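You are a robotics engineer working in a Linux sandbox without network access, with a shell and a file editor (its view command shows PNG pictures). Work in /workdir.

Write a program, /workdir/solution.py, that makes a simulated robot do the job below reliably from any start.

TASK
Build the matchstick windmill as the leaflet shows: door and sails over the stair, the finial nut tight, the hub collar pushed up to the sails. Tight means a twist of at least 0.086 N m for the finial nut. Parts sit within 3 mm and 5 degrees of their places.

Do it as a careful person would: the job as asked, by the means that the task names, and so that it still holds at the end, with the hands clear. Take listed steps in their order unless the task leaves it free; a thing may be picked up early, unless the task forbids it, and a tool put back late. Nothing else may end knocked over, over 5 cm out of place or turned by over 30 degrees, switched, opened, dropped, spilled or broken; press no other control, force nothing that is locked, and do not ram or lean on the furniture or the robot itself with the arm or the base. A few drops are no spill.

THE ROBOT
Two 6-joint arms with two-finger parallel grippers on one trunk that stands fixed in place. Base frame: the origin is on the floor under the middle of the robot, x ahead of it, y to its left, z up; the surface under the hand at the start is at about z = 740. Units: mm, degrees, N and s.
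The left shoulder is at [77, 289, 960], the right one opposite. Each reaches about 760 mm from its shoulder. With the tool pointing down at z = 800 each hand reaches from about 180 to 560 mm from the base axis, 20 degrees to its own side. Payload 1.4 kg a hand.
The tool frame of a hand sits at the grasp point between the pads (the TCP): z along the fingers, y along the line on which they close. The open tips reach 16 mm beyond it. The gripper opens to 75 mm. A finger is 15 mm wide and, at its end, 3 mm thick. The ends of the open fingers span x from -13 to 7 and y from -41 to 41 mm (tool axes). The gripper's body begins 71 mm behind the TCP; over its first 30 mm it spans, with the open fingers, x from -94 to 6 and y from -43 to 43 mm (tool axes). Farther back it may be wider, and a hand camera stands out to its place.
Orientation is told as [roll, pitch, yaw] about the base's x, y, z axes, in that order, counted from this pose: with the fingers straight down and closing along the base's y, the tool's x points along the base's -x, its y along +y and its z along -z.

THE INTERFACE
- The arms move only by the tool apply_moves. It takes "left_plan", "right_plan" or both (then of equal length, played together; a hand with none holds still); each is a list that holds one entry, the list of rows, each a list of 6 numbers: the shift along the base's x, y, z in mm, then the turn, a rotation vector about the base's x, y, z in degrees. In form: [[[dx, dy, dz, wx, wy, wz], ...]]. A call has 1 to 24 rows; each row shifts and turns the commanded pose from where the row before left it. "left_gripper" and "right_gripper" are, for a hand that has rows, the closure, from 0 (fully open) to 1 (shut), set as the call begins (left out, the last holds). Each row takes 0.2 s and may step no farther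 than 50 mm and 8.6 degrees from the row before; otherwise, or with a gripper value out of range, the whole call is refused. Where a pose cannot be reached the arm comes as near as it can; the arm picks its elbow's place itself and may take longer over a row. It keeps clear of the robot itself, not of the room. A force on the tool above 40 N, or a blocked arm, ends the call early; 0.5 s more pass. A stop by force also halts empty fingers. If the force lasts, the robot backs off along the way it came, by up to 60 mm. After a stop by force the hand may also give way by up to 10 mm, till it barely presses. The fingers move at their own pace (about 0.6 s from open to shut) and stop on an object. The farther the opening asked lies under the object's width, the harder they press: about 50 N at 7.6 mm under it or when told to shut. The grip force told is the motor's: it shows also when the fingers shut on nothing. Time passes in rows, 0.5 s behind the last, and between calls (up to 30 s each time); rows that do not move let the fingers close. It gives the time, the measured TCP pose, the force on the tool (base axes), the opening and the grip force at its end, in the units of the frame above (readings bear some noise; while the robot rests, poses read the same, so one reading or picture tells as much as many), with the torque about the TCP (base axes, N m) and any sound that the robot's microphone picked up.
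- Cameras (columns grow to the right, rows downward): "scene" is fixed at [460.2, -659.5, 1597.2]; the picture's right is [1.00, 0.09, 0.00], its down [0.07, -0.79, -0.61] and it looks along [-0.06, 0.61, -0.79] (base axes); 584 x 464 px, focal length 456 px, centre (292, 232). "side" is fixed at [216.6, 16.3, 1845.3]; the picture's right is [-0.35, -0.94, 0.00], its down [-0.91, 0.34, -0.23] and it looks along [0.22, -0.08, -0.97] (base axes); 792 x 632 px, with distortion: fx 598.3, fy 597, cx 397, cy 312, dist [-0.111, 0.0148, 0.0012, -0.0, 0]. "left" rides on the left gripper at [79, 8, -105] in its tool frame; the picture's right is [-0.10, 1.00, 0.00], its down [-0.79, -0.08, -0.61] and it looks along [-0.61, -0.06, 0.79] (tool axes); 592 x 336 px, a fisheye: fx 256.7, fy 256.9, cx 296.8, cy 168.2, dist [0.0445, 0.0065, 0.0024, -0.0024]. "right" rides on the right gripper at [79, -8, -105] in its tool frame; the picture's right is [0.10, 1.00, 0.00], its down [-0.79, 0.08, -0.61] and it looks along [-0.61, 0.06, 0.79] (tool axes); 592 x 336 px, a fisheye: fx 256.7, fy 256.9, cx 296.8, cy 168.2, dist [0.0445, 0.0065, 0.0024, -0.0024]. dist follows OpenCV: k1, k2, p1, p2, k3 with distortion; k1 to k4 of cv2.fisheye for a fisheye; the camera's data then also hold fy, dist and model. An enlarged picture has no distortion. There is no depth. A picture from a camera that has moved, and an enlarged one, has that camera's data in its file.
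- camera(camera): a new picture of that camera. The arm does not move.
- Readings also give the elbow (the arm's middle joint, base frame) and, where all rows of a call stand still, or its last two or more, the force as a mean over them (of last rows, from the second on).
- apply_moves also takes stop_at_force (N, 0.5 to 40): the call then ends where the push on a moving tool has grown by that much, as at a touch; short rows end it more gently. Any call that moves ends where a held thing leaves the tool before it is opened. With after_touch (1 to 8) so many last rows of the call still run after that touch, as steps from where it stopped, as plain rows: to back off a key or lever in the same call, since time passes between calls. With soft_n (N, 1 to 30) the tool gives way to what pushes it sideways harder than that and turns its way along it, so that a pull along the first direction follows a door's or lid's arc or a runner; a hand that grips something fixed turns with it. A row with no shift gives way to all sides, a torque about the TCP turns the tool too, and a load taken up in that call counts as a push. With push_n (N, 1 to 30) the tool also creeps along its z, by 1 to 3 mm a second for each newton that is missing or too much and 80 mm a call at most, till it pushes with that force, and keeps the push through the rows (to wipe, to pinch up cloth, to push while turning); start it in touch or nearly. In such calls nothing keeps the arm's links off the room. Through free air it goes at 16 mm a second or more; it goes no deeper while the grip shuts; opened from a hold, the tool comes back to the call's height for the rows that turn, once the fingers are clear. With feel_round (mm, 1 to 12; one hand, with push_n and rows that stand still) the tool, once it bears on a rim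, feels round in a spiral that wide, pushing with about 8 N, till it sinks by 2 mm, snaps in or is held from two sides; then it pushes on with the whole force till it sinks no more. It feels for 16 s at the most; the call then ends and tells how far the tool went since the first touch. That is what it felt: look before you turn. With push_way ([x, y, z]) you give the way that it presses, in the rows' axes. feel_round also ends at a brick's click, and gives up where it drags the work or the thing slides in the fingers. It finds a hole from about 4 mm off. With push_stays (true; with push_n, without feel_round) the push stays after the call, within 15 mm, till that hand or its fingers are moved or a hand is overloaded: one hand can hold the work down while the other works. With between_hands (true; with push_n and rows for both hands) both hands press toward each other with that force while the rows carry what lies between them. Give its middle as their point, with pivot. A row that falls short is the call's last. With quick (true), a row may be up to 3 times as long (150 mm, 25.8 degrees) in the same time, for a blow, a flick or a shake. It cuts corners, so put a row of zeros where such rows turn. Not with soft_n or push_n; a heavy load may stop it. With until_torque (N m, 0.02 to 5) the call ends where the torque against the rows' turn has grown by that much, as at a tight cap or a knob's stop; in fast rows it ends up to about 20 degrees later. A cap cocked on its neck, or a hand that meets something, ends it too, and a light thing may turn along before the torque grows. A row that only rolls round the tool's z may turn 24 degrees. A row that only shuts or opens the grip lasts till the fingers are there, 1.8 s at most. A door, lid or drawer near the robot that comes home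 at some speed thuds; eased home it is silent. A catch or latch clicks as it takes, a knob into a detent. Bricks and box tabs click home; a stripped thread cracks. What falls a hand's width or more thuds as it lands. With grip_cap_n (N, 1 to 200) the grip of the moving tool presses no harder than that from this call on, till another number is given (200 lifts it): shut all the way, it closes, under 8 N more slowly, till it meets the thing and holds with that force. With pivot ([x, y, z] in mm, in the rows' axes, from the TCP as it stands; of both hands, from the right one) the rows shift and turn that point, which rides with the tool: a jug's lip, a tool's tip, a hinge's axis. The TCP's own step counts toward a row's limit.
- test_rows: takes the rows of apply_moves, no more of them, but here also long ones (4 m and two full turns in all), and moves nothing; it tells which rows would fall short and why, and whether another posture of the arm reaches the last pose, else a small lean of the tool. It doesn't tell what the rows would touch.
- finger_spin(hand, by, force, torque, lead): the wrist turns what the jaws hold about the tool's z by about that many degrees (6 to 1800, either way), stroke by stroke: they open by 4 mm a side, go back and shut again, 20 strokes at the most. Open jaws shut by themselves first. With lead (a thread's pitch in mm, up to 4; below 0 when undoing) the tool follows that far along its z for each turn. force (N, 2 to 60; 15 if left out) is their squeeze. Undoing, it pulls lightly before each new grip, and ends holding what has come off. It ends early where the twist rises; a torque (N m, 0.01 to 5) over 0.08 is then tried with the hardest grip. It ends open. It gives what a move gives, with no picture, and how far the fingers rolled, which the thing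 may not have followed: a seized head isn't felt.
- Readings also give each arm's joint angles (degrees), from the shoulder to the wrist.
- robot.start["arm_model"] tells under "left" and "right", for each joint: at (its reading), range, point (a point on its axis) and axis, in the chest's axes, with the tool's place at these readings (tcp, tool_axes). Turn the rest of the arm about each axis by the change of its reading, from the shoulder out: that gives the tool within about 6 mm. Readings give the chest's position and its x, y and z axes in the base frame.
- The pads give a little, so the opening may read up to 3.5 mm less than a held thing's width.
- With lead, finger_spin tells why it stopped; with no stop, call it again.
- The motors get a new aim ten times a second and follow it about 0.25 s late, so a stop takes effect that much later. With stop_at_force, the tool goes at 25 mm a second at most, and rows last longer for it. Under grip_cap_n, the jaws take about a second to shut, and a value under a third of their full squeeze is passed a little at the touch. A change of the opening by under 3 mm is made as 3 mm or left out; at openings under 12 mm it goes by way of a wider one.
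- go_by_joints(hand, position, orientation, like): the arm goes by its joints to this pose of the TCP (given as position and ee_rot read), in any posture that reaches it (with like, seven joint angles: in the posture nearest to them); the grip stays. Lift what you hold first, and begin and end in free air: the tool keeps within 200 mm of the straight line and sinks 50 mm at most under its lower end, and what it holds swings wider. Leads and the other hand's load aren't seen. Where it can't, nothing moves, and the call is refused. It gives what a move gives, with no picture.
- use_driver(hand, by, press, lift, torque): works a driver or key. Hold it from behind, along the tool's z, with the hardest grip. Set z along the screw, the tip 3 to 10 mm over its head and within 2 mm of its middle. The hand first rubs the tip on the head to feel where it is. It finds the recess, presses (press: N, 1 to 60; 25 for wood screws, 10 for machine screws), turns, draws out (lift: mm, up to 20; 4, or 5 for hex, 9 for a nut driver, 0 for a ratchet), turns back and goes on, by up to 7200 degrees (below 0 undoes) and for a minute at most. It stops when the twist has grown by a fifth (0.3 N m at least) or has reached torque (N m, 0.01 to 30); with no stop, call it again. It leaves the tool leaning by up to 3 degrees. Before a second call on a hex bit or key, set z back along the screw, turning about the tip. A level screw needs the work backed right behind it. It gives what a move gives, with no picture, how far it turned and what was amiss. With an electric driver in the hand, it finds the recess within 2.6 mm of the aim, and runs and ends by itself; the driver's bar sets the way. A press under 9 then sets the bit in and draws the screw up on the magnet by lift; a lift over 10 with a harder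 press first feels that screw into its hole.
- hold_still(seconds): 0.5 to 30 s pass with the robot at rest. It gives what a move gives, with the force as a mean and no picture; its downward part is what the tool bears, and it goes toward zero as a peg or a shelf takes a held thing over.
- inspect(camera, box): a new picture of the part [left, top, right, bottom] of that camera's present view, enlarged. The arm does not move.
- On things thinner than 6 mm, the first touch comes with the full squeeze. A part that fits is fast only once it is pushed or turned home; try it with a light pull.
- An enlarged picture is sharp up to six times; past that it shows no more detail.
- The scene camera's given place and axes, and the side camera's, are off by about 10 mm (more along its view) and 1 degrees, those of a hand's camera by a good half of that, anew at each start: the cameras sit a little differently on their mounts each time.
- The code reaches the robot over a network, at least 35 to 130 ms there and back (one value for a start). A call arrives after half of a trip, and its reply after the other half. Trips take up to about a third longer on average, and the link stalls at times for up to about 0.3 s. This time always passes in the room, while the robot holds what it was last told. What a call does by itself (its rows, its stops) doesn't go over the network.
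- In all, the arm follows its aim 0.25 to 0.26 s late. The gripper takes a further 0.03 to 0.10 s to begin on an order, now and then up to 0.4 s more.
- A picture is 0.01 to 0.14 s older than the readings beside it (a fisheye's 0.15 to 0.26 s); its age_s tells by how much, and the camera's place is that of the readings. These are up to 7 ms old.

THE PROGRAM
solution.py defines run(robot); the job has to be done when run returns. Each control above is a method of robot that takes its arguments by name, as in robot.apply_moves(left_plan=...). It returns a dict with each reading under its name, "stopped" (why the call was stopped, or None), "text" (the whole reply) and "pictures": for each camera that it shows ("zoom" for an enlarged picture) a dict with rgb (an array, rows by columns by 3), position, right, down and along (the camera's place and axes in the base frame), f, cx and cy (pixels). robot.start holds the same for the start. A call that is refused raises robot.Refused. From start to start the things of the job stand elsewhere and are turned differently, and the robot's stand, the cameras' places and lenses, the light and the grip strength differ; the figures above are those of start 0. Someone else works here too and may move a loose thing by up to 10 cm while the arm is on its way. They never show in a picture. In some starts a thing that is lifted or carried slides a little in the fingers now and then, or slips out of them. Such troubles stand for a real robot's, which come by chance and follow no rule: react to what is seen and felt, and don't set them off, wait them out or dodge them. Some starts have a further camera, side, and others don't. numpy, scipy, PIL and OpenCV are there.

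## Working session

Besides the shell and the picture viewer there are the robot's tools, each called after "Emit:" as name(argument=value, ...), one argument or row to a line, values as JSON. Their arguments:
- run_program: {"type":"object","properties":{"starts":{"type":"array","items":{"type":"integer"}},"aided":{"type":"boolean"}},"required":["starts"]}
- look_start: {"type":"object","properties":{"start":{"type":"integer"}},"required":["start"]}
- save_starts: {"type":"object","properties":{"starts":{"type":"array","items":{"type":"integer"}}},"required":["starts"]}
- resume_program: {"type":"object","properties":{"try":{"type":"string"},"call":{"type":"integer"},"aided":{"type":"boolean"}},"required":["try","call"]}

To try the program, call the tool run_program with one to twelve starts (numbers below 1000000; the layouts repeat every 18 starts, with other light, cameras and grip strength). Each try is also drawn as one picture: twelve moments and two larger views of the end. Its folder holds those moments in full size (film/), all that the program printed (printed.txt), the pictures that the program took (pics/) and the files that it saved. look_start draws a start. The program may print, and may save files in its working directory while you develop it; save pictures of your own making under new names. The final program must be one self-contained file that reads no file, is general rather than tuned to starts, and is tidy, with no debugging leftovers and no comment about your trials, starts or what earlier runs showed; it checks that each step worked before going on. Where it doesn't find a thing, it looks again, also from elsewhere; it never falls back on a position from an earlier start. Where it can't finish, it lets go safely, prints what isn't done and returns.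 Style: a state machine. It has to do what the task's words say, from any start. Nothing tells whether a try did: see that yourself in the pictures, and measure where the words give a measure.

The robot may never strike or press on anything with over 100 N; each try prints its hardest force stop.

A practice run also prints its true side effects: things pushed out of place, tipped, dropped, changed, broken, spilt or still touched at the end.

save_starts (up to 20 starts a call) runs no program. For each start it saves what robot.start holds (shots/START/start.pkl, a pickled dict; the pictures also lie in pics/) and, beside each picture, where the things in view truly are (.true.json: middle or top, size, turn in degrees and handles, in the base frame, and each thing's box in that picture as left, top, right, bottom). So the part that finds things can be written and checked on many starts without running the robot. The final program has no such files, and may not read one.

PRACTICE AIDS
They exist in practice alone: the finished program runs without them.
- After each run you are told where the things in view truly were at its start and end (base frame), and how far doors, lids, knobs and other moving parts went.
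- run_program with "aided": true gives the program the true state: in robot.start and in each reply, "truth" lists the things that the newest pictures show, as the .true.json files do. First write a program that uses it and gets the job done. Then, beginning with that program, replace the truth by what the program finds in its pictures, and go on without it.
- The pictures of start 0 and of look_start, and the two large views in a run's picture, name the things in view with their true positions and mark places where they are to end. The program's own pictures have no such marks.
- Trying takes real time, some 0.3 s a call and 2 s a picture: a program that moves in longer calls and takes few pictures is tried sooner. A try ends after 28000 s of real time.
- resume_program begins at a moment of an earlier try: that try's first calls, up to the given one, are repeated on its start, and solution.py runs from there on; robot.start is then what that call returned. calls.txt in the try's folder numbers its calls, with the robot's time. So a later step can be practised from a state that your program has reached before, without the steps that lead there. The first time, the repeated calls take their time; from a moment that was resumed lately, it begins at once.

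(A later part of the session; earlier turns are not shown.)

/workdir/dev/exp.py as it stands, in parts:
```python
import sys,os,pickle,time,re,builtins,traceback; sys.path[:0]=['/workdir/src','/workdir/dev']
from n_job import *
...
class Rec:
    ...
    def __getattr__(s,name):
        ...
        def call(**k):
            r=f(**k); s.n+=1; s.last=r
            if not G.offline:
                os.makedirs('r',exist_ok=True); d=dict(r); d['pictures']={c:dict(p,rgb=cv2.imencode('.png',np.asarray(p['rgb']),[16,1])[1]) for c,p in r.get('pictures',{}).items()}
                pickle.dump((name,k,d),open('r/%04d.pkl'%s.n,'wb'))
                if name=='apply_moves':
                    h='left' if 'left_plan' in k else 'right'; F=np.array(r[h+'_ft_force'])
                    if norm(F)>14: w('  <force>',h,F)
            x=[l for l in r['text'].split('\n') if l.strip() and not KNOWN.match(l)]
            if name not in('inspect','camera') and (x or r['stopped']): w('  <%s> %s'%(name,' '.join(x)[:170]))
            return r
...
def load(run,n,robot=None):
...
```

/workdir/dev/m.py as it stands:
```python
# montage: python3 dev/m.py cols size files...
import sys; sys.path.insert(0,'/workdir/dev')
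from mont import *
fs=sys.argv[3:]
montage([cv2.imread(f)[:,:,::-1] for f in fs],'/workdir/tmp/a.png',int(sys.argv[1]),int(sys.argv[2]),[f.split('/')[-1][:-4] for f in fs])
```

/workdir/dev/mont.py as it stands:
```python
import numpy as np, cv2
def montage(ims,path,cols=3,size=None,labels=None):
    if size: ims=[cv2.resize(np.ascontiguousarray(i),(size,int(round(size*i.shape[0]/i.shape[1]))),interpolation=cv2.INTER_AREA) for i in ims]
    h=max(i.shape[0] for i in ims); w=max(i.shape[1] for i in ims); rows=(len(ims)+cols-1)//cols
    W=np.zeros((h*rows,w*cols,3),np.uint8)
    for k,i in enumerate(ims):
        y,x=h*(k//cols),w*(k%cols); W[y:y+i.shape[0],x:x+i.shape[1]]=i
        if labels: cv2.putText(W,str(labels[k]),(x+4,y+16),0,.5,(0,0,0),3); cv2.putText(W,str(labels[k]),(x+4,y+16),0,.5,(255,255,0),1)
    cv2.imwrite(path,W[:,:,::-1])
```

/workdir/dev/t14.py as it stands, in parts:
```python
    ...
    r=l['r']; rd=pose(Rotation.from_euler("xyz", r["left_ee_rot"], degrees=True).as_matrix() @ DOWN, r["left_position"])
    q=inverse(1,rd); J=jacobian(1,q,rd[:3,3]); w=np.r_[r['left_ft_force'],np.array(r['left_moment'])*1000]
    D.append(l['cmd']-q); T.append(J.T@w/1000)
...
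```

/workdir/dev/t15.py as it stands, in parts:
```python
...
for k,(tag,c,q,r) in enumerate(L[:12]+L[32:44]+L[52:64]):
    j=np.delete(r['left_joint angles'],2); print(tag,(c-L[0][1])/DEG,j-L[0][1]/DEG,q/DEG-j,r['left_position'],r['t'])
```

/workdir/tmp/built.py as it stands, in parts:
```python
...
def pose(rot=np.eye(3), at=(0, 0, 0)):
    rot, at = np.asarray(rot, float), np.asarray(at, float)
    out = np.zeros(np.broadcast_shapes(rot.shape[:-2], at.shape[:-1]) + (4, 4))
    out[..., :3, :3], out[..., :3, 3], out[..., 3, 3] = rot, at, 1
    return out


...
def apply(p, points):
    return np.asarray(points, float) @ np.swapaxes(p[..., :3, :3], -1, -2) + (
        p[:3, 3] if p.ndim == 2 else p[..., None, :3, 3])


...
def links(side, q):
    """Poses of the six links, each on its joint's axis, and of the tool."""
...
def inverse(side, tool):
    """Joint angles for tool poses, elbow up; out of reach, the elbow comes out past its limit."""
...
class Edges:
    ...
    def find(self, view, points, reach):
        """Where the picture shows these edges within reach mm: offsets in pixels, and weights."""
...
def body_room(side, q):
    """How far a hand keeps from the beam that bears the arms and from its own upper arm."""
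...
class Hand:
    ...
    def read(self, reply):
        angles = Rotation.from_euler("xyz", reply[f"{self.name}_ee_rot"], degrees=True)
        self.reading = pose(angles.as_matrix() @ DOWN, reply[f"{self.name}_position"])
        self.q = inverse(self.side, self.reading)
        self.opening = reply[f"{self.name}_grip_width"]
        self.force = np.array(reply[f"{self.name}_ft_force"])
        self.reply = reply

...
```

```bash
cd /workdir; cat src/m_screw.py; grep -n "fit_together\|fit_shape" src/*.py | cut -c1-120
```

```text
from l_work import *

# ----------------------------------------------------------------------------
# The finial nut, and the twist that tightening it leaves in the tower
# ----------------------------------------------------------------------------

TIGHT = 0.17            # the torque at which the hand stops, in N m, well over what is asked
NUT_WIDTH, NUT_OPENING = 17.8, 36.0
MILL_DOUBT = spread([2, 2, 0.7], [1, 1, 4])


def nut_tool(base, heading, lean):
    """The tool's poses that grip the upright nut from some headings."""
    rot = tool_axes(heading, lean)
    return pose(rot, base + 2 * turn(Z, heading)[..., 0] + (3 + 6 * np.sin(lean)) * Z - FINGER[0][0] * rot[..., 2])


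class Screwer(Fitter):
    """Also screws the nut on."""

    def start_thread(self, hand):
        """Turns the held nut, which rests on its screw, into the thread."""
        nut = hand.load.part
        for _ in range(3):
            at = hand.tool @ hand.load.pose
            upright = aligning(at[:3, 2], nut.parent.pose[:3, 2]) @ at[:3, :3]
            tool = pose(upright, nut.goal(min(nut.miss(at)[0], 6.5) - 2)[:3, 3]) @ inv(hand.load.pose)
            turns = [about(nut.goal()[:3, 3], turn(Z, a)) for a in np.linspace(0, nut.twist / 3, 9)[1:]]
            hand.follow(hand.joints_along(np.array(turns) @ tool))
        nut.pose = hand.tool @ hand.load.pose

    def stroke(self, nut):
        """The hand, lean and headings for the longest stroke that the arms can make round the nut."""
        headings, options = np.radians(np.arange(170, -171, -4.0)), []
        for hand, lean in itertools.product(self.scene.hands, np.radians([25, 32, 40, 48, 56])):
            tools = nut_tool(nut.pose[:3, 3], headings, lean)
            q = hand.model.joints(tools, rounds=0)
            free = (slack(q) > 8) & (q[:, 2] > 55 * DEG)
            if free.any():
                free[free] = self.scene.room(hand, tools[free], NUT_OPENING, without=[nut], enough=8) > 0
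            for run in np.split(np.arange(len(free)), np.flatnonzero(np.diff(free)) + 1):
                if free[run[0]] and len(run) > 5:
                    spare = max(len(run) - 27, 0)
                    run = run[spare // 2:][:27]
                    stretch = max(85 - q[run, 2].mean() / DEG, 0)
                    options.append((len(run) - abs(lean / DEG - 36) / 4 - stretch / 4, hand, lean, headings[run]))
        if not options:
            raise NoWay("no hand can turn the finial nut")
        return max(options, key=lambda option: option[0])[1:]

    def watch_nut(self, watcher, nut):
        """Follows the nut and the mill from the watching camera; tells how far the nut has yet to go."""
        views = [self.scene.look(watcher, nut.parent.pose[:3, 3] + 25 * Z, 75)]
        own, parent = self.fit_joint(nut, nut.pose, spread(1.5, 1), views, 4)
        if min(own.share, parent.share) < 0.35:
            raise Trouble("the finial nut is not seen on its screw")
        self.scene.move(nut.parent, parent.pose)
        self.scene.adopt([watcher], views)
        short = nut.miss(own.pose)[0]
        nut.pose = nut.goal(short)
        return short

    def twist(self, hand, nut, lean, headings, force, torque):
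        """One stroke; tells whether the nut withstood the torque."""
        self.close_on(hand, nut, NUT_WIDTH, force)
        try:
            hand.follow(hand.joints_along(nut_tool(nut.pose[:3, 3], headings[1:], lean)), until_torque=torque)
            withstood = False
        except Stopped as stop:
            withstood = "torque" in str(stop)
            hand.reset()
        note('stroke', force, withstood, hand.reply[f"{hand.name}_moment"])  #dev
        hand.grip(NUT_OPENING)
        reached = np.arctan2(hand.tool[1, 2], hand.tool[0, 2])
        back = np.linspace(reached, headings[0], int(abs(headings[0] - reached) / (7 * DEG)) + 2)[1:]
        hand.follow(hand.joints_along(nut_tool(nut.pose[:3, 3], back, lean)))
        return withstood

    def screw_down(self, nut):
        """Turns the nut down its thread, stroke by stroke, and tightens it."""
        scene, (hand, lean, headings) = self.scene, self.stroke(nut)
        watcher, first = scene.other(hand), nut_tool(nut.pose[:3, 3], headings[0], lean)
        note('strokes', hand.name, lean / DEG, headings[0] / DEG, headings[-1] / DEG)  #dev
        scene.park(watcher)
        scene.travel(hand, first @ shift(0, 0, -30), NUT_OPENING)
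        sweep = nut_tool(nut.pose[:3, 3], headings[::4], lean)
        scene.watch(watcher, apply(nut.pose, nut.skin.samples[:12]), [nut], sweep)
        scene.look(hand, nut.centre, 60)
        shorts = [self.watch_nut(watcher, nut)]
        hand.glide(nut_tool(nut.pose[:3, 3], headings[0], lean), 4)
        while True:
            withstood = any(self.twist(hand, nut, lean, headings, 12, 0.1) for _ in range(3))
            shorts.append(self.watch_nut(watcher, nut))
            note('nut', shorts[-1], withstood)  #dev
            if shorts[-1] < 1 and withstood:
                break
            if len(shorts) > 6 and shorts[-1] > shorts[-7] - 0.8:
                raise Trouble("the finial nut does not run down its thread")
        held = [False]
        while not all(held[-2:]):
            if len(held) > 8:
                raise Trouble("the finial nut does not get tight")
            held.append(self.twist(hand, nut, lean, headings, GRIP_FORCE, TIGHT))
        hand.back_off(30)

    # The whole mill

    def find_again(self, part, views):
        """Looks for a built part where it was, and else within the play of its seat."""
        guesses, fits = [part.pose] + [self.scene.twist(angle * DEG) @ part.goal() for angle in (0, -5, 5)], []
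        for at in guesses:
            fits.append(fit_shape(part.shape, at, MILL_DOUBT, views, self.scene.standing([part]), 4))
            if fits[0].share > 0.7 or fits[0].expected < 15:
                break
        best = max(fits, key=lambda fit: fit.share + 0.05 * (fit is fits[0]))
        part.pose = best.pose if best.share > 0.35 else part.pose

    def survey_mill(self, hands, strained=False):
        """Fits all built parts from where some hands are; gives the parts that are not seen in their places."""
        scene, built = self.scene, [part for part in self.scene.parts if part.built]
        top = max(part.centre[2] + part.shape.radius for part in built)
        middle = np.r_[scene.ground.pose[:2, 3], (top + MAT_HEIGHT) / 2]
        views = [scene.look(hand, middle, (top - MAT_HEIGHT) / 2 + 25, strained and hand is hands[0]) for hand in hands]
        for part in built:
            self.find_again(part, views)
        fits = fit_together(built, [MILL_DOUBT] * len(built), views, scene.standing(built), 2.5)
        note('mill', built, fits, views)  #dev
        for part, fit in zip(built, fits):
            if fit.share > 0.3:
                part.pose = fit.pose
        if not strained:
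            scene.adopt(hands, views)
        return [part for part, fit in zip(built, fits) if fit.share <= 0.3 and fit.expected > 15]

    def face_mill(self):
        """Puts both cameras where they see the whole mill."""
        scene, built = self.scene, [part for part in self.scene.parts if part.built]
        points = np.array([part.centre for part in built] + [scene.ground.pose[:3, 3]])
        for hand in scene.hands:
            scene.park(hand)
        for hand in scene.hands:
            scene.face(hand, points, built, (300, 360, 420), self.finder.random.uniform(42, 58) * DEG)

    def next_twist(self, tower, tolerance=1.1):
        """The turn of the tower's top that takes its lowest part that is turned too far toward its place."""
        yaws = np.array([gap(part.place(), part.pose)[5] for part in tower])
        note('yaws', yaws / DEG)  #dev
        wrong = np.abs(yaws) > np.radians([2.2 + tolerance] * (len(tower) - 1) + [tolerance])
        return -yaws[wrong.argmax()] if wrong.any() else 0.0

    def straighten(self, tower, handle):
        """Turns the tower's parts back into line. Each joint has some play, and the upper ones give first."""
        scene = self.scene
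        axis, yaw = tower[-1].pose[:3, 3], gap(tower[-1].place(), tower[-1].pose)[5]
        motions = [about(axis, turn(Z, -share * yaw - beyond * np.sign(yaw) * DEG))
                   for share, beyond in ((0.5, 0), (1, 0), (1, min(abs(yaw) / DEG, 10)))]
        move = Planner(scene, handle).in_place(motions)
        hand, watcher = move.hand, scene.other(move.hand)
        scene.park(watcher)
        scene.travel(hand, handle.pose @ move.grasp.tool @ shift(0, 0, -BACK_OFF), move.pick_opening)
        scene.watch(watcher, np.array([part.centre for part in tower]), tower,
                    [motion @ handle.pose @ move.grasp.tool for motion in motions])
        self.survey_mill([hand, watcher])
        self.reach_in(hand, handle.pose @ move.grasp.tool)
        self.close_on(hand, handle, move.grasp.width, 12)
        held = inv(hand.tool) @ handle.pose
        for _ in range(14):
            angle = np.clip(self.next_twist(tower), -7 * DEG, 7 * DEG)
            if not angle:
                break
            hand.glide(about(axis, turn(Z, angle)) @ pose(handle.pose[:3, :3], axis + handle.seat[:3, 3]) @ inv(held), 3)
            scene.move(tower[-1], about(axis, turn(Z, angle)) @ tower[-1].pose)
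            self.survey_mill([hand, watcher], strained=True)
        hand.grip(move.leave_opening)
        hand.back_off(BACK_OFF)
        self.survey_mill([hand, watcher])
src/e_vision.py:307:def fit_together(bodies, doubts, views, others, reach, starts=None):
src/e_vision.py:334:def fit_shape(shape, expected, doubt, views, others, reach, start=None):
src/e_vision.py:337:    return fit_together([Body(shape, expected)], [doubt], views, others, reach, [expected if start i
src/h_scene.py:321:        fit = fit_shape(shape, np.eye(4), spread(8, 0.5), [view], [], 9)
src/k_find.py:87:        fit = fit_shape(part.shape, at, doubt, [e.view for e in evidence], others, reach, start)
src/l_work.py:114:            fits = fit_together([Body(part.shape, at), Body(parent.shape, twist @ parent.pose)],
src/m_screw.py:112:            fits.append(fit_shape(part.shape, at, MILL_DOUBT, views, self.scene.standing([part]), 4))
src/m_screw.py:126:        fits = fit_together(built, [MILL_DOUBT] * len(built), views, scene.standing(built), 2.5)
```

```bash
cd /workdir; export OMP_NUM_THREADS=1 OPENBLAS_NUM_THREADS=1; sed -n '/^class Shape/,/^def box/p' src/c_shapes.py; o=runs/040_start23/o; p=runs/040_start18/o; python3 dev/m.py 4 400 $o/0865_joint* $o/0883_joint* $p/0945_joint* $p/1077_joint* $p/1187_joint* $p/1190_joint*
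```

```text
class Shape:
    """A union of convex solids, with points along their edges and a ray caster."""

    def __init__(self, solids, spacing=2.0):
        self.solids = solids
        planes, self.first, self.faces, ends, sides = [], [], [], [], []
        start = 0
        for corners, _ in solids:
            hull = ConvexHull(corners)
            own = np.unique(hull.equations.round(6) + 0.0, axis=0)
            on = np.abs(corners @ own[:, :3].T + own[:, 3]) < 1e-3
            for i, j in itertools.combinations(range(len(own)), 2):
                shared = np.flatnonzero(on[:, i] & on[:, j])
                if len(shared) == 2:
                    ends.append(start + shared)
                    sides.append((len(planes) + i, len(planes) + j))
            self.first.append(len(planes))
            planes.extend(own)
            start += len(corners)
        self.corners = np.vstack([corners for corners, _ in solids])
        self.normals, self.offsets = np.array(planes)[:, :3], np.array(planes)[:, 3]
        self.materials = np.array([material for _, material in solids])
        self.owner = np.repeat(np.arange(len(solids)), np.diff(self.first + [len(planes)]))
        self.low, self.high = self.corners.min(0), self.corners.max(0)
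        self.centre = (self.low + self.high) / 2
        self.radius = norm(self.corners - self.centre).max()

        ends, sides = np.array(ends), np.array(sides)
        span = self.corners[ends[:, 1]] - self.corners[ends[:, 0]]
        count = np.where(norm(span) < 0.8, 0, np.clip(np.round(norm(span) / spacing), 1, 150))
        edge = np.repeat(np.arange(len(ends)), count.astype(int))
        self.share = np.concatenate([(np.arange(n) + 0.5) / n for n in count if n])[:, None]
        self.ends, self.sides = ends[edge], sides[edge]
        self.edge_points = self.corners[self.ends[:, 0]] + self.share * span[edge]
        self.edge_steps = span[edge] / count[edge, None]

    def distance(self, points):
        """How far points lie outside the shape, at least; negative inside."""
        return np.maximum.reduceat(points @ self.normals.T + self.offsets, self.first, axis=1).min(1)

    def cast(self, origin, rays):
        """Distance to the first hit of each unit ray (inf for none) and the plane that is hit."""
        depth, plane = np.full(len(rays), np.inf), np.zeros(len(rays), int)
        to_centre = self.centre - origin
        near = np.flatnonzero(norm(np.cross(rays, to_centre)) < self.radius)
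        if len(near):
            slope = (rays[near] @ self.normals.T).astype(np.float32)
            slope[slope == 0] = 1e-9
            reach = -(self.normals @ origin + self.offsets).astype(np.float32) / slope
            entering = np.where(slope < 0, reach, -np.inf)
            enter = np.maximum.reduceat(entering, self.first, axis=1)
            leave = np.minimum.reduceat(np.where(slope > 0, reach, np.inf), self.first, axis=1)
            enter[(enter > leave) | (enter < 0)] = np.inf
            depth[near] = enter.min(1)
            first_hit = self.owner == enter.argmin(1)[:, None]
            plane[near] = np.where(first_hit, entering, -np.inf).argmax(1)
        return depth, plane


class Skin:
    """For each of many ways to look at a shape: points spread evenly over its outline, and their materials."""

    HEIGHTS = np.linspace(-0.99, 0.99, 150)
    WAYS = np.c_[np.sqrt(1 - HEIGHTS[:, None] ** 2) * turn(Z, np.arange(150) * 2.4)[:, :2, 0], HEIGHTS]

    def __init__(self, shape, count=120):
        lattice = np.c_[(np.arange(377) + 0.5) / 377, np.arange(377) * 0.618034 % 1]
        points, materials, areas = [], [], []
        for way in self.WAYS:
            offsets = shape.corners - shape.centre
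            axes = np.linalg.svd(offsets - np.outer(offsets @ way, way), full_matrices=False)[2][:2]
            low, size = (offsets @ axes.T).min(0), np.ptp(offsets @ axes.T, axis=0)
            rays = unit(3000 * way + (low + lattice * size) @ axes)
            depth, plane = shape.cast(shape.centre - 3000 * way, rays)
            hits = np.flatnonzero(depth < np.inf)
            areas.append(size.prod() * len(hits) / len(lattice))
            hits = hits[np.arange(count) * len(hits) // count]
            points.append(shape.centre - 3000 * way + depth[hits, None] * rays[hits])
            materials.append(shape.materials[shape.owner[plane[hits]]])
        self.points, self.materials, self.areas = np.float32(points), np.array(materials), np.array(areas)
        some = np.random.default_rng(0).integers((len(points), count), size=(220, 2)).T
        self.samples, self.sample_materials = self.points[tuple(some)], self.materials[tuple(some)]


class Body:
    """A shape at a pose."""

    def __init__(self, shape, at):
        self.shape, self.pose = shape, at

    @property
    def centre(self):
        return apply(self.pose, self.shape.centre)


def cast(eye, rays, bodies):
    """Range, material, surface normal and number of the body that each ray from an eye meets first."""
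    depth, material = np.full(len(rays), np.inf), np.full(len(rays), OTHER)
    normal, number = np.zeros((len(rays), 3)), np.full(len(rays), -1)
    for k, body in enumerate(bodies):
        shape, rot = body.shape, body.pose[:3, :3]
        reach, plane = shape.cast((eye - body.pose[:3, 3]) @ rot, rays @ rot)
        nearer = reach < depth
        depth[nearer], number[nearer] = reach[nearer], k
        material[nearer] = shape.materials[shape.owner[plane[nearer]]]
        normal[nearer] = shape.normals[plane[nearer]] @ rot.T
    return depth, material, normal, number


def box(xs, ys, zs, material):
```

View /workdir/tmp/a.png

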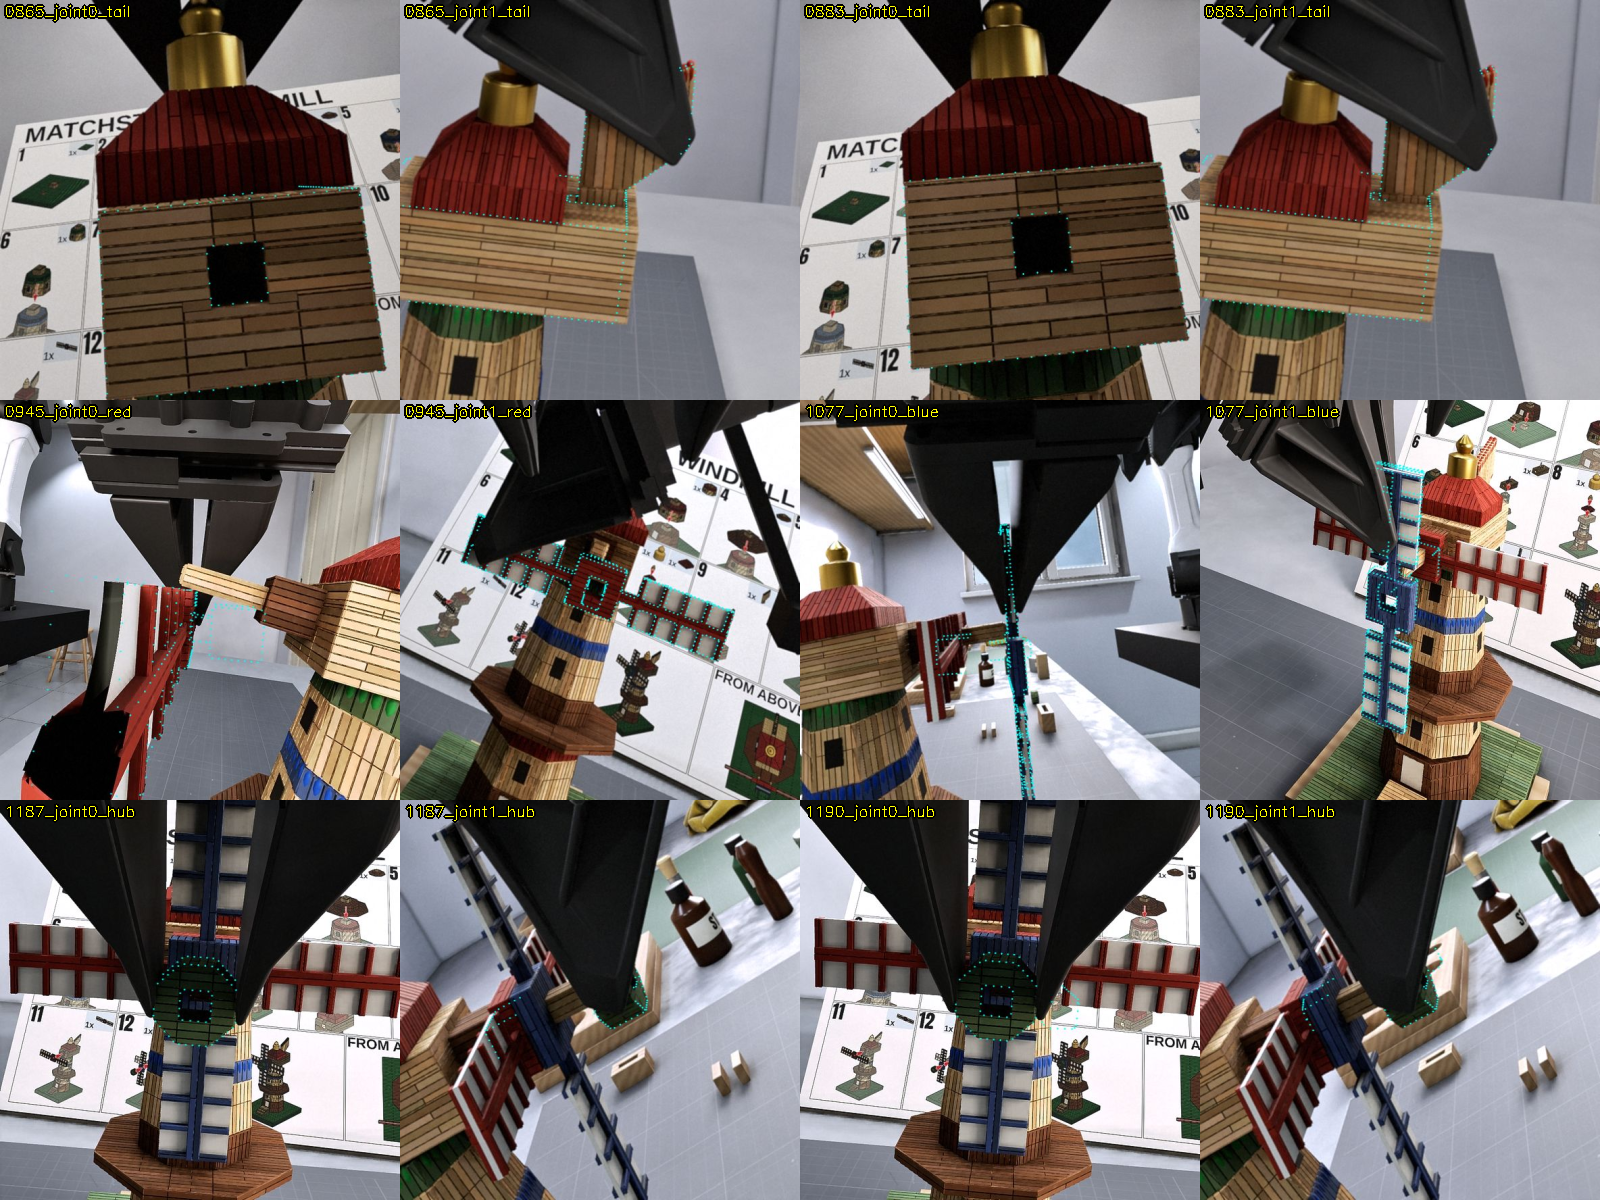

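```bash
cd /workdir; sed -n 5,85p src/f_space.py; sed -n 78,100p src/k_find.py; grep -n "screens" src/*.py | cut -c1-150; sed -n '/^class Evidence/,/^class Sighting/p' src/k_find.py | head -30
```

```text
# ----------------------------------------------------------------------------


def finger_points():
    """Points on the finger that closes toward -y, as it stands when shut."""
    zs, backs, inners, outers = np.array(FINGER[::-1]).T
    points = []
    for z in (16, 13, 10, 6, 2, -3, -9, -16, -24, -33, -45, -60):
        back, inner, outer = (np.interp(z, zs, a) for a in (backs, inners, outers))
        count = int((6 - back) / (4.5 if z > -10 else 8 if z > -30 else 14)) + 2
        points += [(x, y, z) for x in np.linspace(back, 6, count) for y in (inner, outer)]
    return np.array(points)


FINGER_POINTS = finger_points()
# x, y, z and radius, in the tool's frame, of the gripper's body and of the camera on its rod.
BODY_BALLS = np.array([(x, y, -84, 18) for x in (-82, -57, -32, -6) for y in (-32, -11, 11, 32)]
                      + [(-44, 0, z, 35) for z in (-115, -140, -165)]
                      + [(x, 0, -115, 10) for x in (0, 16, 32, 48, 64)]
                      + [(86, y, -114, 17) for y in (-8, 8)], float)
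# The same for the links behind the gripper, by the number of the link.
LINK_BALLS = {1: np.array([(0, 0, z, 45) for z in (130, 200, 264)], float),
              2: np.array([(x, 0, 55, 42) for x in (50, 100, 150, 200, 245)], float),
              3: np.array([(30, 0, 20, 38), (74, 0, 0, 36), (74, 0, 60, 44)], float)}
BEAM_MIDDLE, BEAM_SIZE = np.array([30.0, 0, 820]), np.array([272.0, 848, 64])
# The beam that bears the arms, and the links by their numbers, as far as they may block a camera's view.
BEAM = Shape([box(*BEAM_SIZE + 14, BLACK)], 200)
LINK_SHAPES = {0: Shape([stack(8, [(-110, 96), (30, 96)], BLACK)], 200),
               1: Shape([stack(8, [(-30, 76), (300, 76)], BLACK)], 200),
               2: Shape([box((-45, 285), 86, (-30, 100), BLACK)], 200),
               3: Shape([box((0, 120), 90, (-40, 105), BLACK)], 200),
               6: Shape([box((0, 104), 44, (-135, -95), BLACK)], 200)}


def gripper_balls(opening):
    """The gripper in the tool's frame."""
    finger = np.vstack([np.c_[FINGER_POINTS, np.zeros(len(FINGER_POINTS))],
                        [(x, 13, -68, 13) for x in (-86, -64, -42, -20, -2)]]) + [0, opening / 2, 0, 0]
    return np.vstack([finger, finger * [1, -1, 1, 1], BODY_BALLS])


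def shape_balls(shape, at):
    """A carried shape, as points along its edges."""
    points = np.vstack([shape.corners, shape.edge_points[::3]])
    points = points[np.unique(np.round(points / 3), axis=0, return_index=True)[1]]
    return np.c_[apply(at, points), np.zeros(len(points))]


def link_balls(side, tools):
    """Centres and radii of the arm behind the gripper, for a stack of tool poses."""
    frames = links(side, inverse(side, tools))
    return (np.concatenate([apply(frames[k], balls[:, :3]) for k, balls in LINK_BALLS.items()], -2),
            np.concatenate([balls[:, 3] for balls in LINK_BALLS.values()]))


def body_room(side, q):
    """How far a hand keeps from the beam that bears the arms and from its own upper arm."""
    frames = links(side, q)
    balls = np.vstack([BODY_BALLS[[0, 3, 12, 15, 16, 18, -2, -1]], [(0, y, -70, 14) for y in (-50, 50)]])
    centres = np.concatenate([apply(frames[6], balls[:, :3]), apply(frames[3], LINK_BALLS[3][:, :3])], -2)
    radii = np.r_[balls[:, 3], LINK_BALLS[3][:, 3]]
    beam = norm(np.maximum(np.abs(centres - BEAM_MIDDLE) - BEAM_SIZE / 2, 0))
    arm = norm(centres[..., None, :] - apply(frames[1], np.outer([-50, 0, 50, 100, 150], Z))[..., None, :, :])
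    return (np.minimum(beam, arm.min(-1) - 40) - radii).min(-1)


def clearance(centres, radii, bodies, enough=25.0):
    """For each of a stack of sets of balls, their least distance from the bodies, up to enough."""
    least = np.full(len(centres), float(enough))
    low, high = (centres - radii[:, None]).min(1) - enough, (centres + radii[:, None]).max(1) + enough
    for body in bodies:
        shape, corners = body.shape, apply(body.pose, body.shape.corners)
        sets = np.flatnonzero(((low < corners.max(0)) & (high > corners.min(0))).all(1))
        local = (centres[sets] - body.pose[:3, 3]) @ body.pose[:3, :3]
        outside = (np.abs(local - shape.centre) - (shape.high - shape.centre)).max(-1)
        which, ball = np.nonzero(outside < radii + least[sets, None])
        if len(which):
            np.minimum.at(least, sets[which], shape.distance(local[which, ball]) - radii[ball])
    return least


        materials = view.cast(uv, [body])[1]
        odds, seen = self.look_up(uv[materials != OTHER], materials[materials != OTHER])
        return np.array([odds[seen].sum(dtype=float), seen.sum()]) * step ** 2 * self.nearness(view.f / scale)


class Sighting:
    """A part fitted to some views, and how well the colours and the edges bear that out."""

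    def __init__(self, part, at, doubt, evidence, others, reach, start=None):
        fit = fit_shape(part.shape, at, doubt, [e.view for e in evidence], others, reach, start)
        odds, area = sum(e.weigh_closely(Body(part.shape, fit.pose)) for e in evidence)
        self.pose, self.doubt, self.share = fit.pose, fit.doubt, fit.share
        self.evidence, self.colour = [copy.copy(e) for e in evidence], odds / (area + 1)
        self.merit = odds / 100 + 0.1 * fit.count * (2 - 1 / max(fit.share, 0.05))
        self.good = self.share > 0.45 and self.colour > 0.2 and fit.count > 12
        self.sharp = self.share > 0.58 and self.colour > -0.8 and fit.count > 30
        self.lead = np.inf

    def sights(self):
        return np.array([unit(self.pose[:3, 3] - e.view.pose[:3, 3]) for e in self.evidence])


class Finder:
src/e_vision.py:66:    def __init__(self, picture, tool, mount, target, gain, screens):
src/e_vision.py:67:        self.pose, self.mount, self.target, self.screens = tool @ mount, mount, target, screens
src/e_vision.py:318:            rest = [other for other in bodies if other is not body] + list(others) + view.screens
src/e_vision.py:343:    others = list(others) + view.screens
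src/h_scene.py:180:        screens, ranked = self.standing([self.board, *subjects]) + self.other(hand).outline(), []
src/h_scene.py:186:                depth = cast(eye, unit(points - eye), screens + hand.arm(joints[k])[:3])[0]
src/h_scene.py:246:        view.screens[0].pose = view.tool
src/h_scene.py:266:        view.screens += self.other(hand).outline()
src/h_scene.py:276:        screens = self.bodies([self.board]) + [hand.gripper()] + hand.arm()[:3] + self.other(hand).outline()
src/h_scene.py:277:        shown[shown] = cast(camera[:3, 3], unit(sights[shown]), screens)[3] < 0
src/h_scene.py:303:        view.screens[0].pose = view.tool
src/h_scene.py:309:        uv = uv[view.cast(uv, [self.board] + others + view.screens)[1] == MAT]
src/h_scene.py:318:        view.pose, view.screens = view.mount, []
src/h_scene.py:320:        view.screens = [Body(Shape([box((-94, 8), 130, (-100, -42), BLACK)], 200), np.eye(4))]
src/h_scene.py:367:        view.screens[0].pose = view.tool
src/k_find.py:43:        self.cover(view.screens + list(known))
class Evidence:
    """For each pixel of a view, how much likelier it shows each material than the empty table."""

    def __init__(self, view, board, known, backdrop):
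        self.view = view
        rgb = view.plain(view.target)
        costs = costs_of(cv2.GaussianBlur(rgb, (0, 0), 1.0)[::2, ::2])
        empty = np.minimum(costs[..., [MAT, TABLE, BLACK]].min(2), 3)
        uv = 2.0 * np.stack(np.indices(empty.shape)[::-1], -1).reshape(-1, 2)
        rim = (view.cast(uv, [board])[1] == RIM).reshape(empty.shape).astype(np.uint8)
        rim = cv2.dilate(rim, np.ones((3, 3))) > 0
        empty[rim] = np.minimum(empty[rim], costs[rim][:, [RIM, BEECH, WOOD]].min(1))
        self.odds = np.clip(empty[..., None] - costs[..., :BEECH], -2.5, 2.5).astype(np.float16)
        self.odds[..., STEEL:] = np.maximum(self.odds[..., STEEL:], -1) + 0.3
        least = costs[..., :STEEL].min(2, keepdims=True)
        self.colours = ((costs[..., :STEEL] < least + 0.5) & (least < empty[..., None] - 1)
                        & ~view.covered(backdrop)[::2, ::2, None])
        self.free = np.ones(empty.shape, bool)
        self.cover(view.screens + list(known))

    def cover(self, bodies):
        mask = cv2.dilate(self.view.covered(bodies).astype(np.uint8), np.ones((7, 7)))
        self.free = self.free & (mask[::2, ::2] == 0)

    def look_up(self, uv, materials):
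        """The odds of materials at pixels, and whether the pixels tell anything."""
        u, v = np.moveaxis(np.clip(uv / 2 + 0.5, 0, np.array(self.free.shape[::-1]) - 1).astype(int), -1, 0)
        return self.odds[v, u, materials], self.view.shows(uv, 0) & self.free[v, u]

    def nearness(self, depth):
```

```bash
cd /workdir; export OMP_NUM_THREADS=1 OPENBLAS_NUM_THREADS=1; awk '/== locate wide/{f=1} f' runs/040_start22/log.txt | cut -c1-215 | head -48; echo; grep -A14 "== locate wind" runs/040_start27/log.txt | cut -c1-150 | head -24; sed -n '/^class Finder/,/def sight_load/p' src/k_find.py | grep -n "def " 
```

```text
127 == locate wide tier 239s
127 == plan wide tier 239s
127  plan R cost 2.0 w 53 open 69 69 lean 40 q [ 52.  35. 102.  16. 120.  45.]
127 == take wide tier 239s
130   <apply_moves> right hand out of reach, approached as far as the arm can: row 20 (row 20: the arm would meet the robot's body; short by 8.0 mm and 0.0 degrees)
131 !! the right arm fell short run<follow<travel<take<take
131 == recover wide tier 245s
133 == locate wide tier 246s
133 == plan wide tier 246s
133  plan L cost 2.1 w 53 open 69 69 lean 10 q [ 48.  45.  81.  57. 101. -88.]
133 == take wide tier 246s
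139  bymill 1.00/12 [-0.3 0.4 -0.3|0.0 0.1 0.1]
139  confirm [0.0 0.0 0.0|0.0 0.0 0.0] s0.00 c0.0 cam 0.82/68
139 !! the wide tier is not where it was confirm<take<take<run
139 == recover wide tier 256s
141 == locate wide tier 257s
143  seen wide tier [-169.1  -57.2   14.8] up [-0.14, 0.24, 0.96] s0.92 c2.2 lead 14.0 n1
148  seen wide tier [-169.3  -56.7   15.4] up [0.15, -0.22, 0.96] s0.83 c2.3 lead 55.7 n2
148 == plan wide tier 269s
148  plan L cost 2.1 w 53 open 69 69 lean 10 q [ 48.  45.  81.  57. 100. -88.]
148 == take wide tier 269s
154  bymill 0.89/8 [-0.1 0.4 -0.0|0.0 0.0 0.1]
154  confirm [0.0 0.0 0.0|0.0 0.0 0.0] s0.00 c0.0 cam 0.83/65
154 !! the wide tier is not where it was confirm<take<take<run
154 == recover wide tier 278s
156 == review wide tier 279s
161  mill sta 0.8/0.5(1.0) doo 0.8/0.2(0.9) cam 0.91/161 0.96/284
161 == locate wide tier 288s
164  seen wide tier [-170.1  -58.8   18. ] up [0.23, 0.15, 0.96] s0.87 c2.1 lead 9.2 n1
168  seen wide tier [-169.5  -57.4   16.3] up [0.23, 0.12, 0.96] s0.89 c2.1 lead 21.3 n2
168 == plan wide tier 301s
168  plan L cost 2.7 w 53 open 69 69 lean 30 q [ 55.  51.  79.  58. 120. -80.]
168 == take wide tier 301s
172  confirm [0.2 0.2 -0.2|0.3 -0.6 -0.0] s0.97 c2.3 cam 0.83/40
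173  missed [-1.3 0.3 -0.4|-0.3 0.1 -0.0]
174  closed 52.7 53
177  load [-0.0 0.1 0.6|0.2 0.1 -0.2] s1.00 c2.0 n1 cam 0.85/50
177 == plan wide tier 313s
177  plan L cost 0.9 w 53 open None 69 lean 30 q [ 54.  51.  79.  58. 120. -80.]
177 == present wide tier 313s
180   <apply_moves> right hand out of reach, approached as far as the arm can: row 20 (row 20: the arm would meet the robot's body; short by 20.0 mm and 6.0 degrees)
180 !! it found no way there; nothing moved _answer<call<call<reset<run
180 == recover wide tier 329s
180 !! it found no way there; nothing moved _answer<call<call<reset<get_clear
180 == recover wide tier 329s
180 !! it found no way there; nothing moved _answer<call<call<reset<get_clear
180 == recover wide tier 329s
180 !! it found no way there; nothing moved _answer<call<call<reset<get_clear

654 == locate wind shaft 1729s
654 == plan wind shaft 1729s
654  plan L cost 7.1 w 16 open 26 32 lean 39 q [ 28.  14. 106.  25. 108.  17.]
654 == take wind shaft 1729s
658  confirm [-0.1 0.0 -0.1|0.0 0.1 0.1] s0.94 c1.8 cam 0.87/230
659  missed [12.2 12.7 3.1|-1.8 1.4 0.8]
660  closed 0.0 16
660 !! the fingers have not closed on the wind shaft as they should close_on<grip<take<take<run
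660 == recover wind shaft 1741s
664 == locate wind shaft 1744s
664 == plan wind shaft 1744s
664  plan L cost 10.3 w 16 open 26 32 lean 19 q [24. 30. 78. 56. 99. 18.]
664 == take wind shaft 1744s
667  confirm [1.4 1.0 0.0|-0.0 0.0 0.7] s0.11 c-1.2 cam 0.81/243
667  seen wind shaft [ -54.6 -131.7    8. ] up [-0.0, 1.0, -0.0] s0.93 c2.2 lead 13.9 n1
667 !! the wind shaft lies otherwise than was thought confirm<take<take<run
667 == recover wind shaft 1746s
669 == locate wind shaft 1747s
669 == plan wind shaft 1747s
669 !! no hand can take the wind shaft to its place plan<to_seat<plan<run
669 == recover wind shaft 1750s
671 == review wind shaft 1752s
676  mill sta 0.7/1.8(0.8) doo 0.4/1.5(0.9) wid 0.5/2.7(0.9) gal 0.9/1.4(0.7) med 0.8/0.7(1.0) nar 0.9/0.9(0.9) hea 1.5/2.2(0.8) roo 0.7/1.2(0.8) fin 
676  yaws [ 1.3  2.6  1.4 -0.6 -0.9 -2.1]
4:    def __init__(self, scene):
7:    def evidence(self, view, part=None):
12:    def floor(self, points):
19:    def settle(self, part, poses):
30:    def traces(self, part, evidence):
41:    def guesses(self, part, eyes, rays):
58:    def scores(self, part, evidence, poses):
63:    def likeliest(self, part, evidence, poses):
78:    def shown(self, part, at, evidence):
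81:    def showing(self, part, at, evidence):
86:    def sight_resting(self, part, at, evidence):
90:    def best_of(self, part, sightings):
96:    def rivals(self, part, sighting):
102:    def identify(self, part, evidence, near=None):
129:    def record(self, part, sighting):
134:    def record_all(self, views, wanted=None):
144:    def look_in_holder(self, part):
159:    def view_of_patch(self, hand, point, swing=0.0):
163:    def survey(self, swing=0.0):
171:    def search(self, part):
191:    def is_level(self, part):
194:    def is_clear(self, part):
203:    def view_from_elsewhere(self, part):
218:    def examine(self, part):
229:    def confirm(self, hand, part):
245:    def sight_load(self, hand, views, thorough=False):
```

```bash
cd /workdir; export OMP_NUM_THREADS=1 OPENBLAS_NUM_THREADS=1; cat > dev/t30.py <<'E'
import sys; sys.path.insert(0,'/workdir/dev')
from exp import *
import glob
for f in sorted(glob.glob('/workdir/runs/0[34]*/log.txt')):
    run=f.split('/')[-2]
    for l in open(f):
        if "robot's body" in l or 'other arm' in l or 'out of reach' in l:
            n=int(l.split()[0]); p=f'/workdir/runs/{run}/r/{n:04d}.pkl'
            if not os.path.exists(p): continue
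            nm,k,d=pickle.load(open(p,'rb')); h='left' if 'left_plan' in k else 'right'; o='left' if h=='right' else 'right'
            T=pose(Rotation.from_euler('xyz',d[h+'_ee_rot'],degrees=True).as_matrix()@DOWN,d[h+'_position']); q=inverse(SIDES[h],T)
            print(run,n,h,T[:3,3],(q/DEG).round(),'room %.0f'%body_room(SIDES[h],q),'elbow',d[h+'_elbow'],'other',d[o+'_position'],l[l.find('(row'):].strip()[:90])
for n in (657,659,660):
    nm,k,d=pickle.load(open(f'/workdir/runs/040_start27/r/{n:04d}.pkl','rb')); print(n,nm,[(a,np.array(b).shape) for a,b in k.items()],d.get('left_position'),d.get('left_ft_force'),d.get('left_grip_width'))
E
python3 dev/t30.py; python3 dev/m.py 3 500 runs/040_start27/o/0658* runs/040_start27/o/0667_seen* runs/040_start22/o/0139*
```

```text
039_start26 577 right [494.1  80.4 960.1] [ 53.  35.  96. -21. 138.  19.] room 187 elbow [162.9, -165.1, 1177.0] other [409.1, 171.0, 1078.2] (row 6: the arm would meet the other arm; short by 1.0 mm and 3.0 degrees)
039_start26 581 right [494.9  79.8 961.1] [ 53.  35.  96. -21. 138.  19.] room 188 elbow [163.1, -164.9, 1178.1] other [409.5, 172.2, 1078.1] (row 1: the arm would meet the other arm; short by 8.0 mm and 1.0 degrees)
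039_start32 441 right [392.2 171.6 964.8] [ 61.  29.  97. -13. 115.  12.] room 113 elbow [132.0, -170.0, 1191.0] other [276.3, 186.4, 1102.3] (row 5: the arm would meet the other arm; short by 0.0 mm and 3.0 degrees)
039_start35 503 right [467.8  35.7 993.2] [ 47.  19. 124. -49. 117.   6.] room 179 elbow [131.9, -223.1, 1209.9] other [354.0, 95.8, 1037.5] (row 8: the arm would meet the other arm; short by 2.0 mm and 3.0 degrees)
040_start22 130 right [219.9 -43.5 819.1] [  50.   13.  129.   35.   62. -102.] room 44 elbow [111.8, -236.9, 1216.9] other [247.4, 378.5, 1008.8] (row 20: the arm would meet the robot's body; short by 8.0 mm and 0.0 degrees)
040_start22 180 right [ 133.   -93.4 1028.9] [100. -14. 113.  84. 144.  81.] room 106 elbow [68.0, -342.9, 1216.0] other [401.3, 30.7, 843.3] (row 20: the arm would meet the robot's body; short by 20.0 mm and 6.0 degrees)
657 apply_moves [('left_plan', (1, 14, 6))] [372.0, -5.2, 798.4] [0.5, -0.1, 1.8] 25.6
659 apply_moves [('left_plan', (1, 9, 6))] [405.5, -18.9, 779.8] [-7.3, 3.5, 10.5] 25.6
660 apply_moves [('left_plan', (1, 1, 6)), ('left_gripper', ()), ('grip_cap_n', ())] [405.4, -17.8, 774.4] [-1.2, 1.1, 1.1] 0.0
```

View /workdir/tmp/a.png

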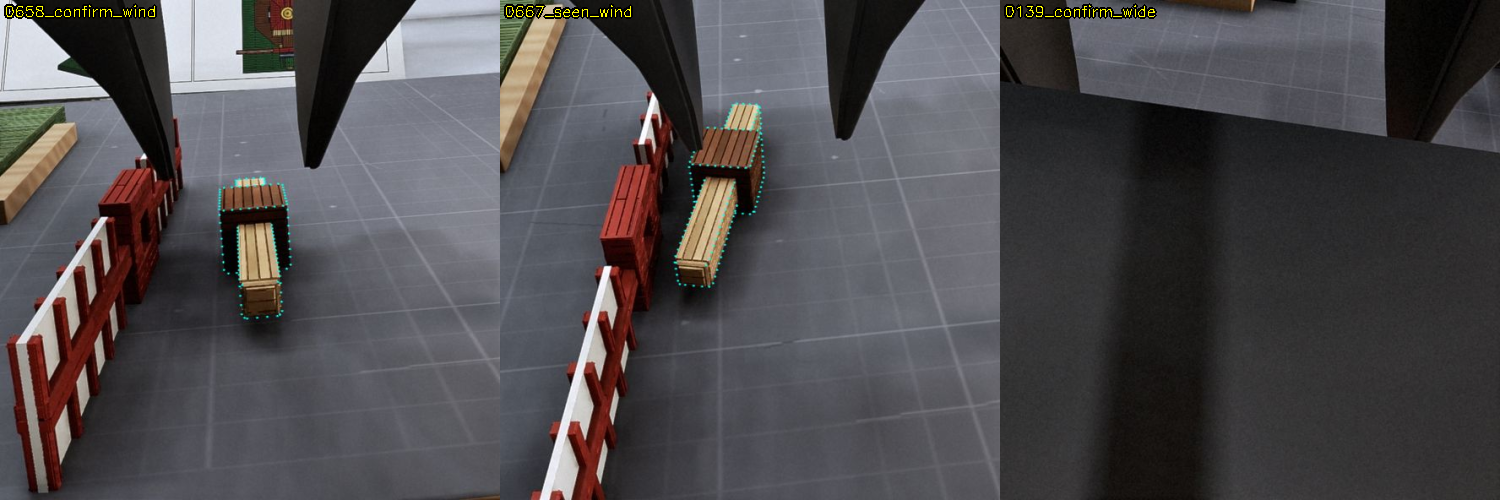

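```bash
cd /workdir; export OMP_NUM_THREADS=1 OPENBLAS_NUM_THREADS=1; python3 dev/m.py 2 780 start0/pics/000_scene.png start0/pics/000_side.png; ls runs/040_start22 runs/040_start22/film | head -40
```

```text
runs/040_start22:
calls.txt
ck
film
film.png
log.txt
o
pics
printed.txt
r
solution.py

runs/040_start22/film:
00_0s.png
01_27s.png
02_46s.png
03_63s.png
04_81s.png
05_113s.png
06_136s.png
07_166s.png
08_195s.png
09_236s.png
10_278s.png
11_317s.png
```

View /workdir/tmp/a.png

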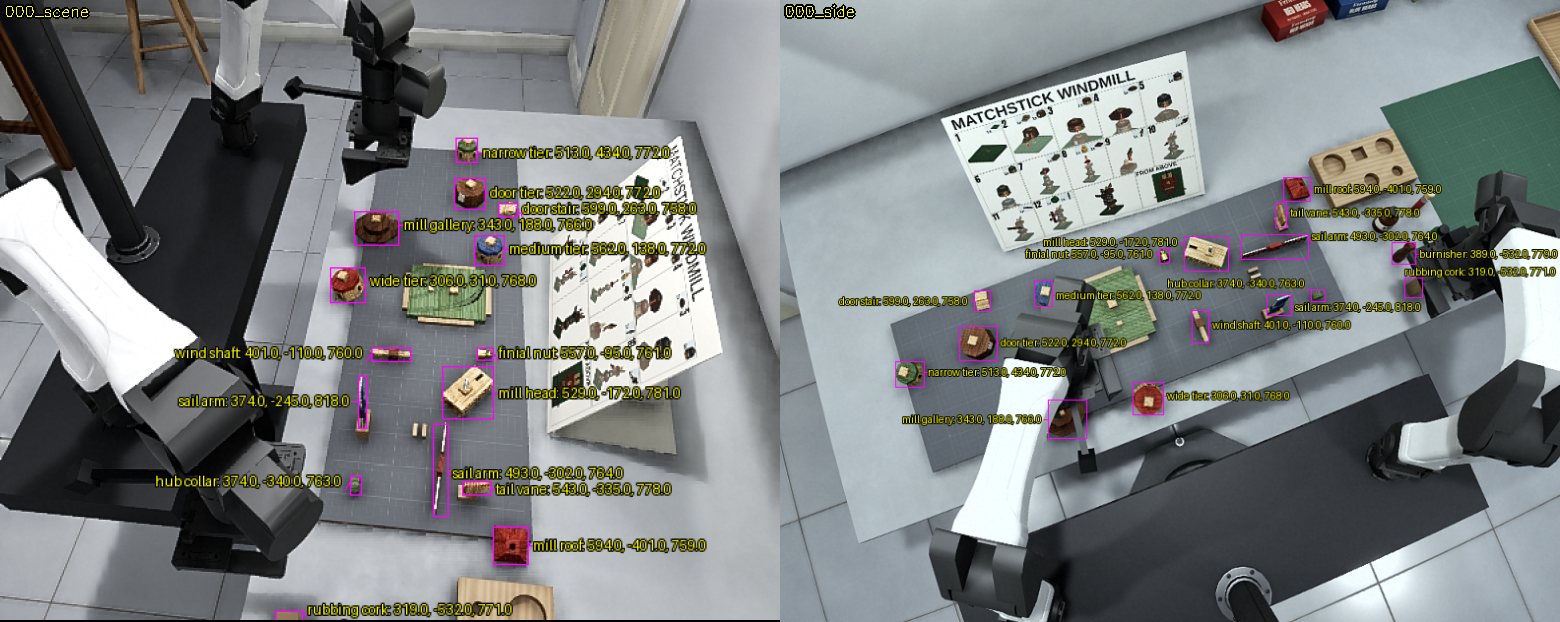

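```bash
cd /workdir; export OMP_NUM_THREADS=1 OPENBLAS_NUM_THREADS=1; cat > dev/t31.py <<'E'
import sys; sys.path.insert(0,'/workdir/dev')
from exp import *
import json
c=json.load(open('/workdir/start0/pics/000_side.json')); s=json.load(open('/workdir/start0/pics/000_scene.json'))
def ray(c,u,v):
    x=np.array([(u-c['cx'])/c['f'],(v-c['cy'])/c['f']])
    if 'dist' in c: x=cv2.undistortPoints(np.array([[[u,v]]],float),np.array([[c['f'],0,c['cx']],[0,c['fy'],c['cy']],[0,0,1]]),np.array(c['dist'],float)).ravel()
    d=np.array(c['along'])+x[0]*np.array(c['right'])+x[1]*np.array(c['down']); p=np.array(c['position']); return p+d*(850-p[2])/d[2]
print(ray(c,(1245-780)*792/780,594*792/780),ray(c,(1217-780)*792/780,594*792/780),ray(s,133*584/780,243*584/780),ray(s,106*584/780,243*584/780))
for n in (130,180):
    nm,k,d=pickle.load(open(f'/workdir/runs/040_start22/r/{n:04d}.pkl','rb')); h='right'
    T=pose(Rotation.from_euler('xyz',d[h+'_ee_rot'],degrees=True).as_matrix()@DOWN,d[h+'_position']); q=inverse(-1,T); F=links(-1,q)
    print(n,d['right_joint angles'],len(k['right_plan'][0]),np.array(k['right_plan'][0])[18:21])
    print(T[:3,:3].T.round(2).tolist()); print('cam',apply(T,BODY_BALLS[-1,:3]),'palm',apply(T,BODY_BALLS[[0,3,12,15,16,18],:3]).round(),'wrist',apply(F[3],LINK_BALLS[3][:,:3]).round(),'fore',apply(F[2],LINK_BALLS[2][:,:3]).round())
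E
python3 dev/t31.py
```

```text
[-43.3 -11.5 850. ] [-27.   30.1 850. ] [-36.9  12.  850. ] [-82.3   7.9 850. ]
130 [50.4, 13.5, 0.0, 128.8, 34.9, 62.0, -102.0] 21 [[  3.8   4.8 -17.6   1.2  -0.9  -0.1]
 [ -0.5  -0.5  -8.3  -0.    0.   -0. ]
 [ -0.3  -0.3  -3.5  -0.    0.   -0. ]]
[[0.81, -0.37, -0.45], [-0.48, -0.87, -0.15], [-0.33, 0.33, -0.88]]
cam [ 324.  -120.6  879.8] palm [[197. -13. 935.]
 [166. -69. 925.]
 [258. -42. 901.]
 [228. -97. 891.]
 [223. -65. 940.]
 [239. -82. 984.]] wrist [[ 251.  -69. 1030.]
 [ 240.  -83.  985.]
 [ 278.  -36.  988.]] fore [[ 159. -180. 1211.]
 [ 179. -157. 1171.]
 [ 198. -133. 1132.]
 [ 217. -110. 1092.]
 [ 235.  -88. 1056.]]
180 [100.2, -14.0, 0.0, 113.3, 83.6, 143.8, 81.2] 24 [[-17.4  11.5   4.    3.3  -2.7   4.3]
 [-19.   10.2   4.5   3.8  -2.3   4.6]
 [  9.1  28.2 -26.2  -4.4  -1.5  -0.3]]
[[-0.54, -0.29, -0.79], [-0.26, 0.95, -0.17], [0.8, 0.11, -0.59]]
cam [  -6.7 -124.1 1026.8] palm [[ 118. -109. 1149.]
 [ 102.  -49. 1138.]
 [  77. -132. 1089.]
 [  61.  -71. 1078.]
 [  65.  -94. 1131.]
 [  25.  -99. 1161.]] wrist [[  20.  -78. 1205.]
 [  24.  -99. 1162.]
 [  13.  -41. 1159.]] fore [[  57. -286. 1262.]
 [  49. -237. 1254.]
 [  40. -189. 1246.]
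 [  31. -140. 1238.]
 [  23.  -97. 1231.]]
```

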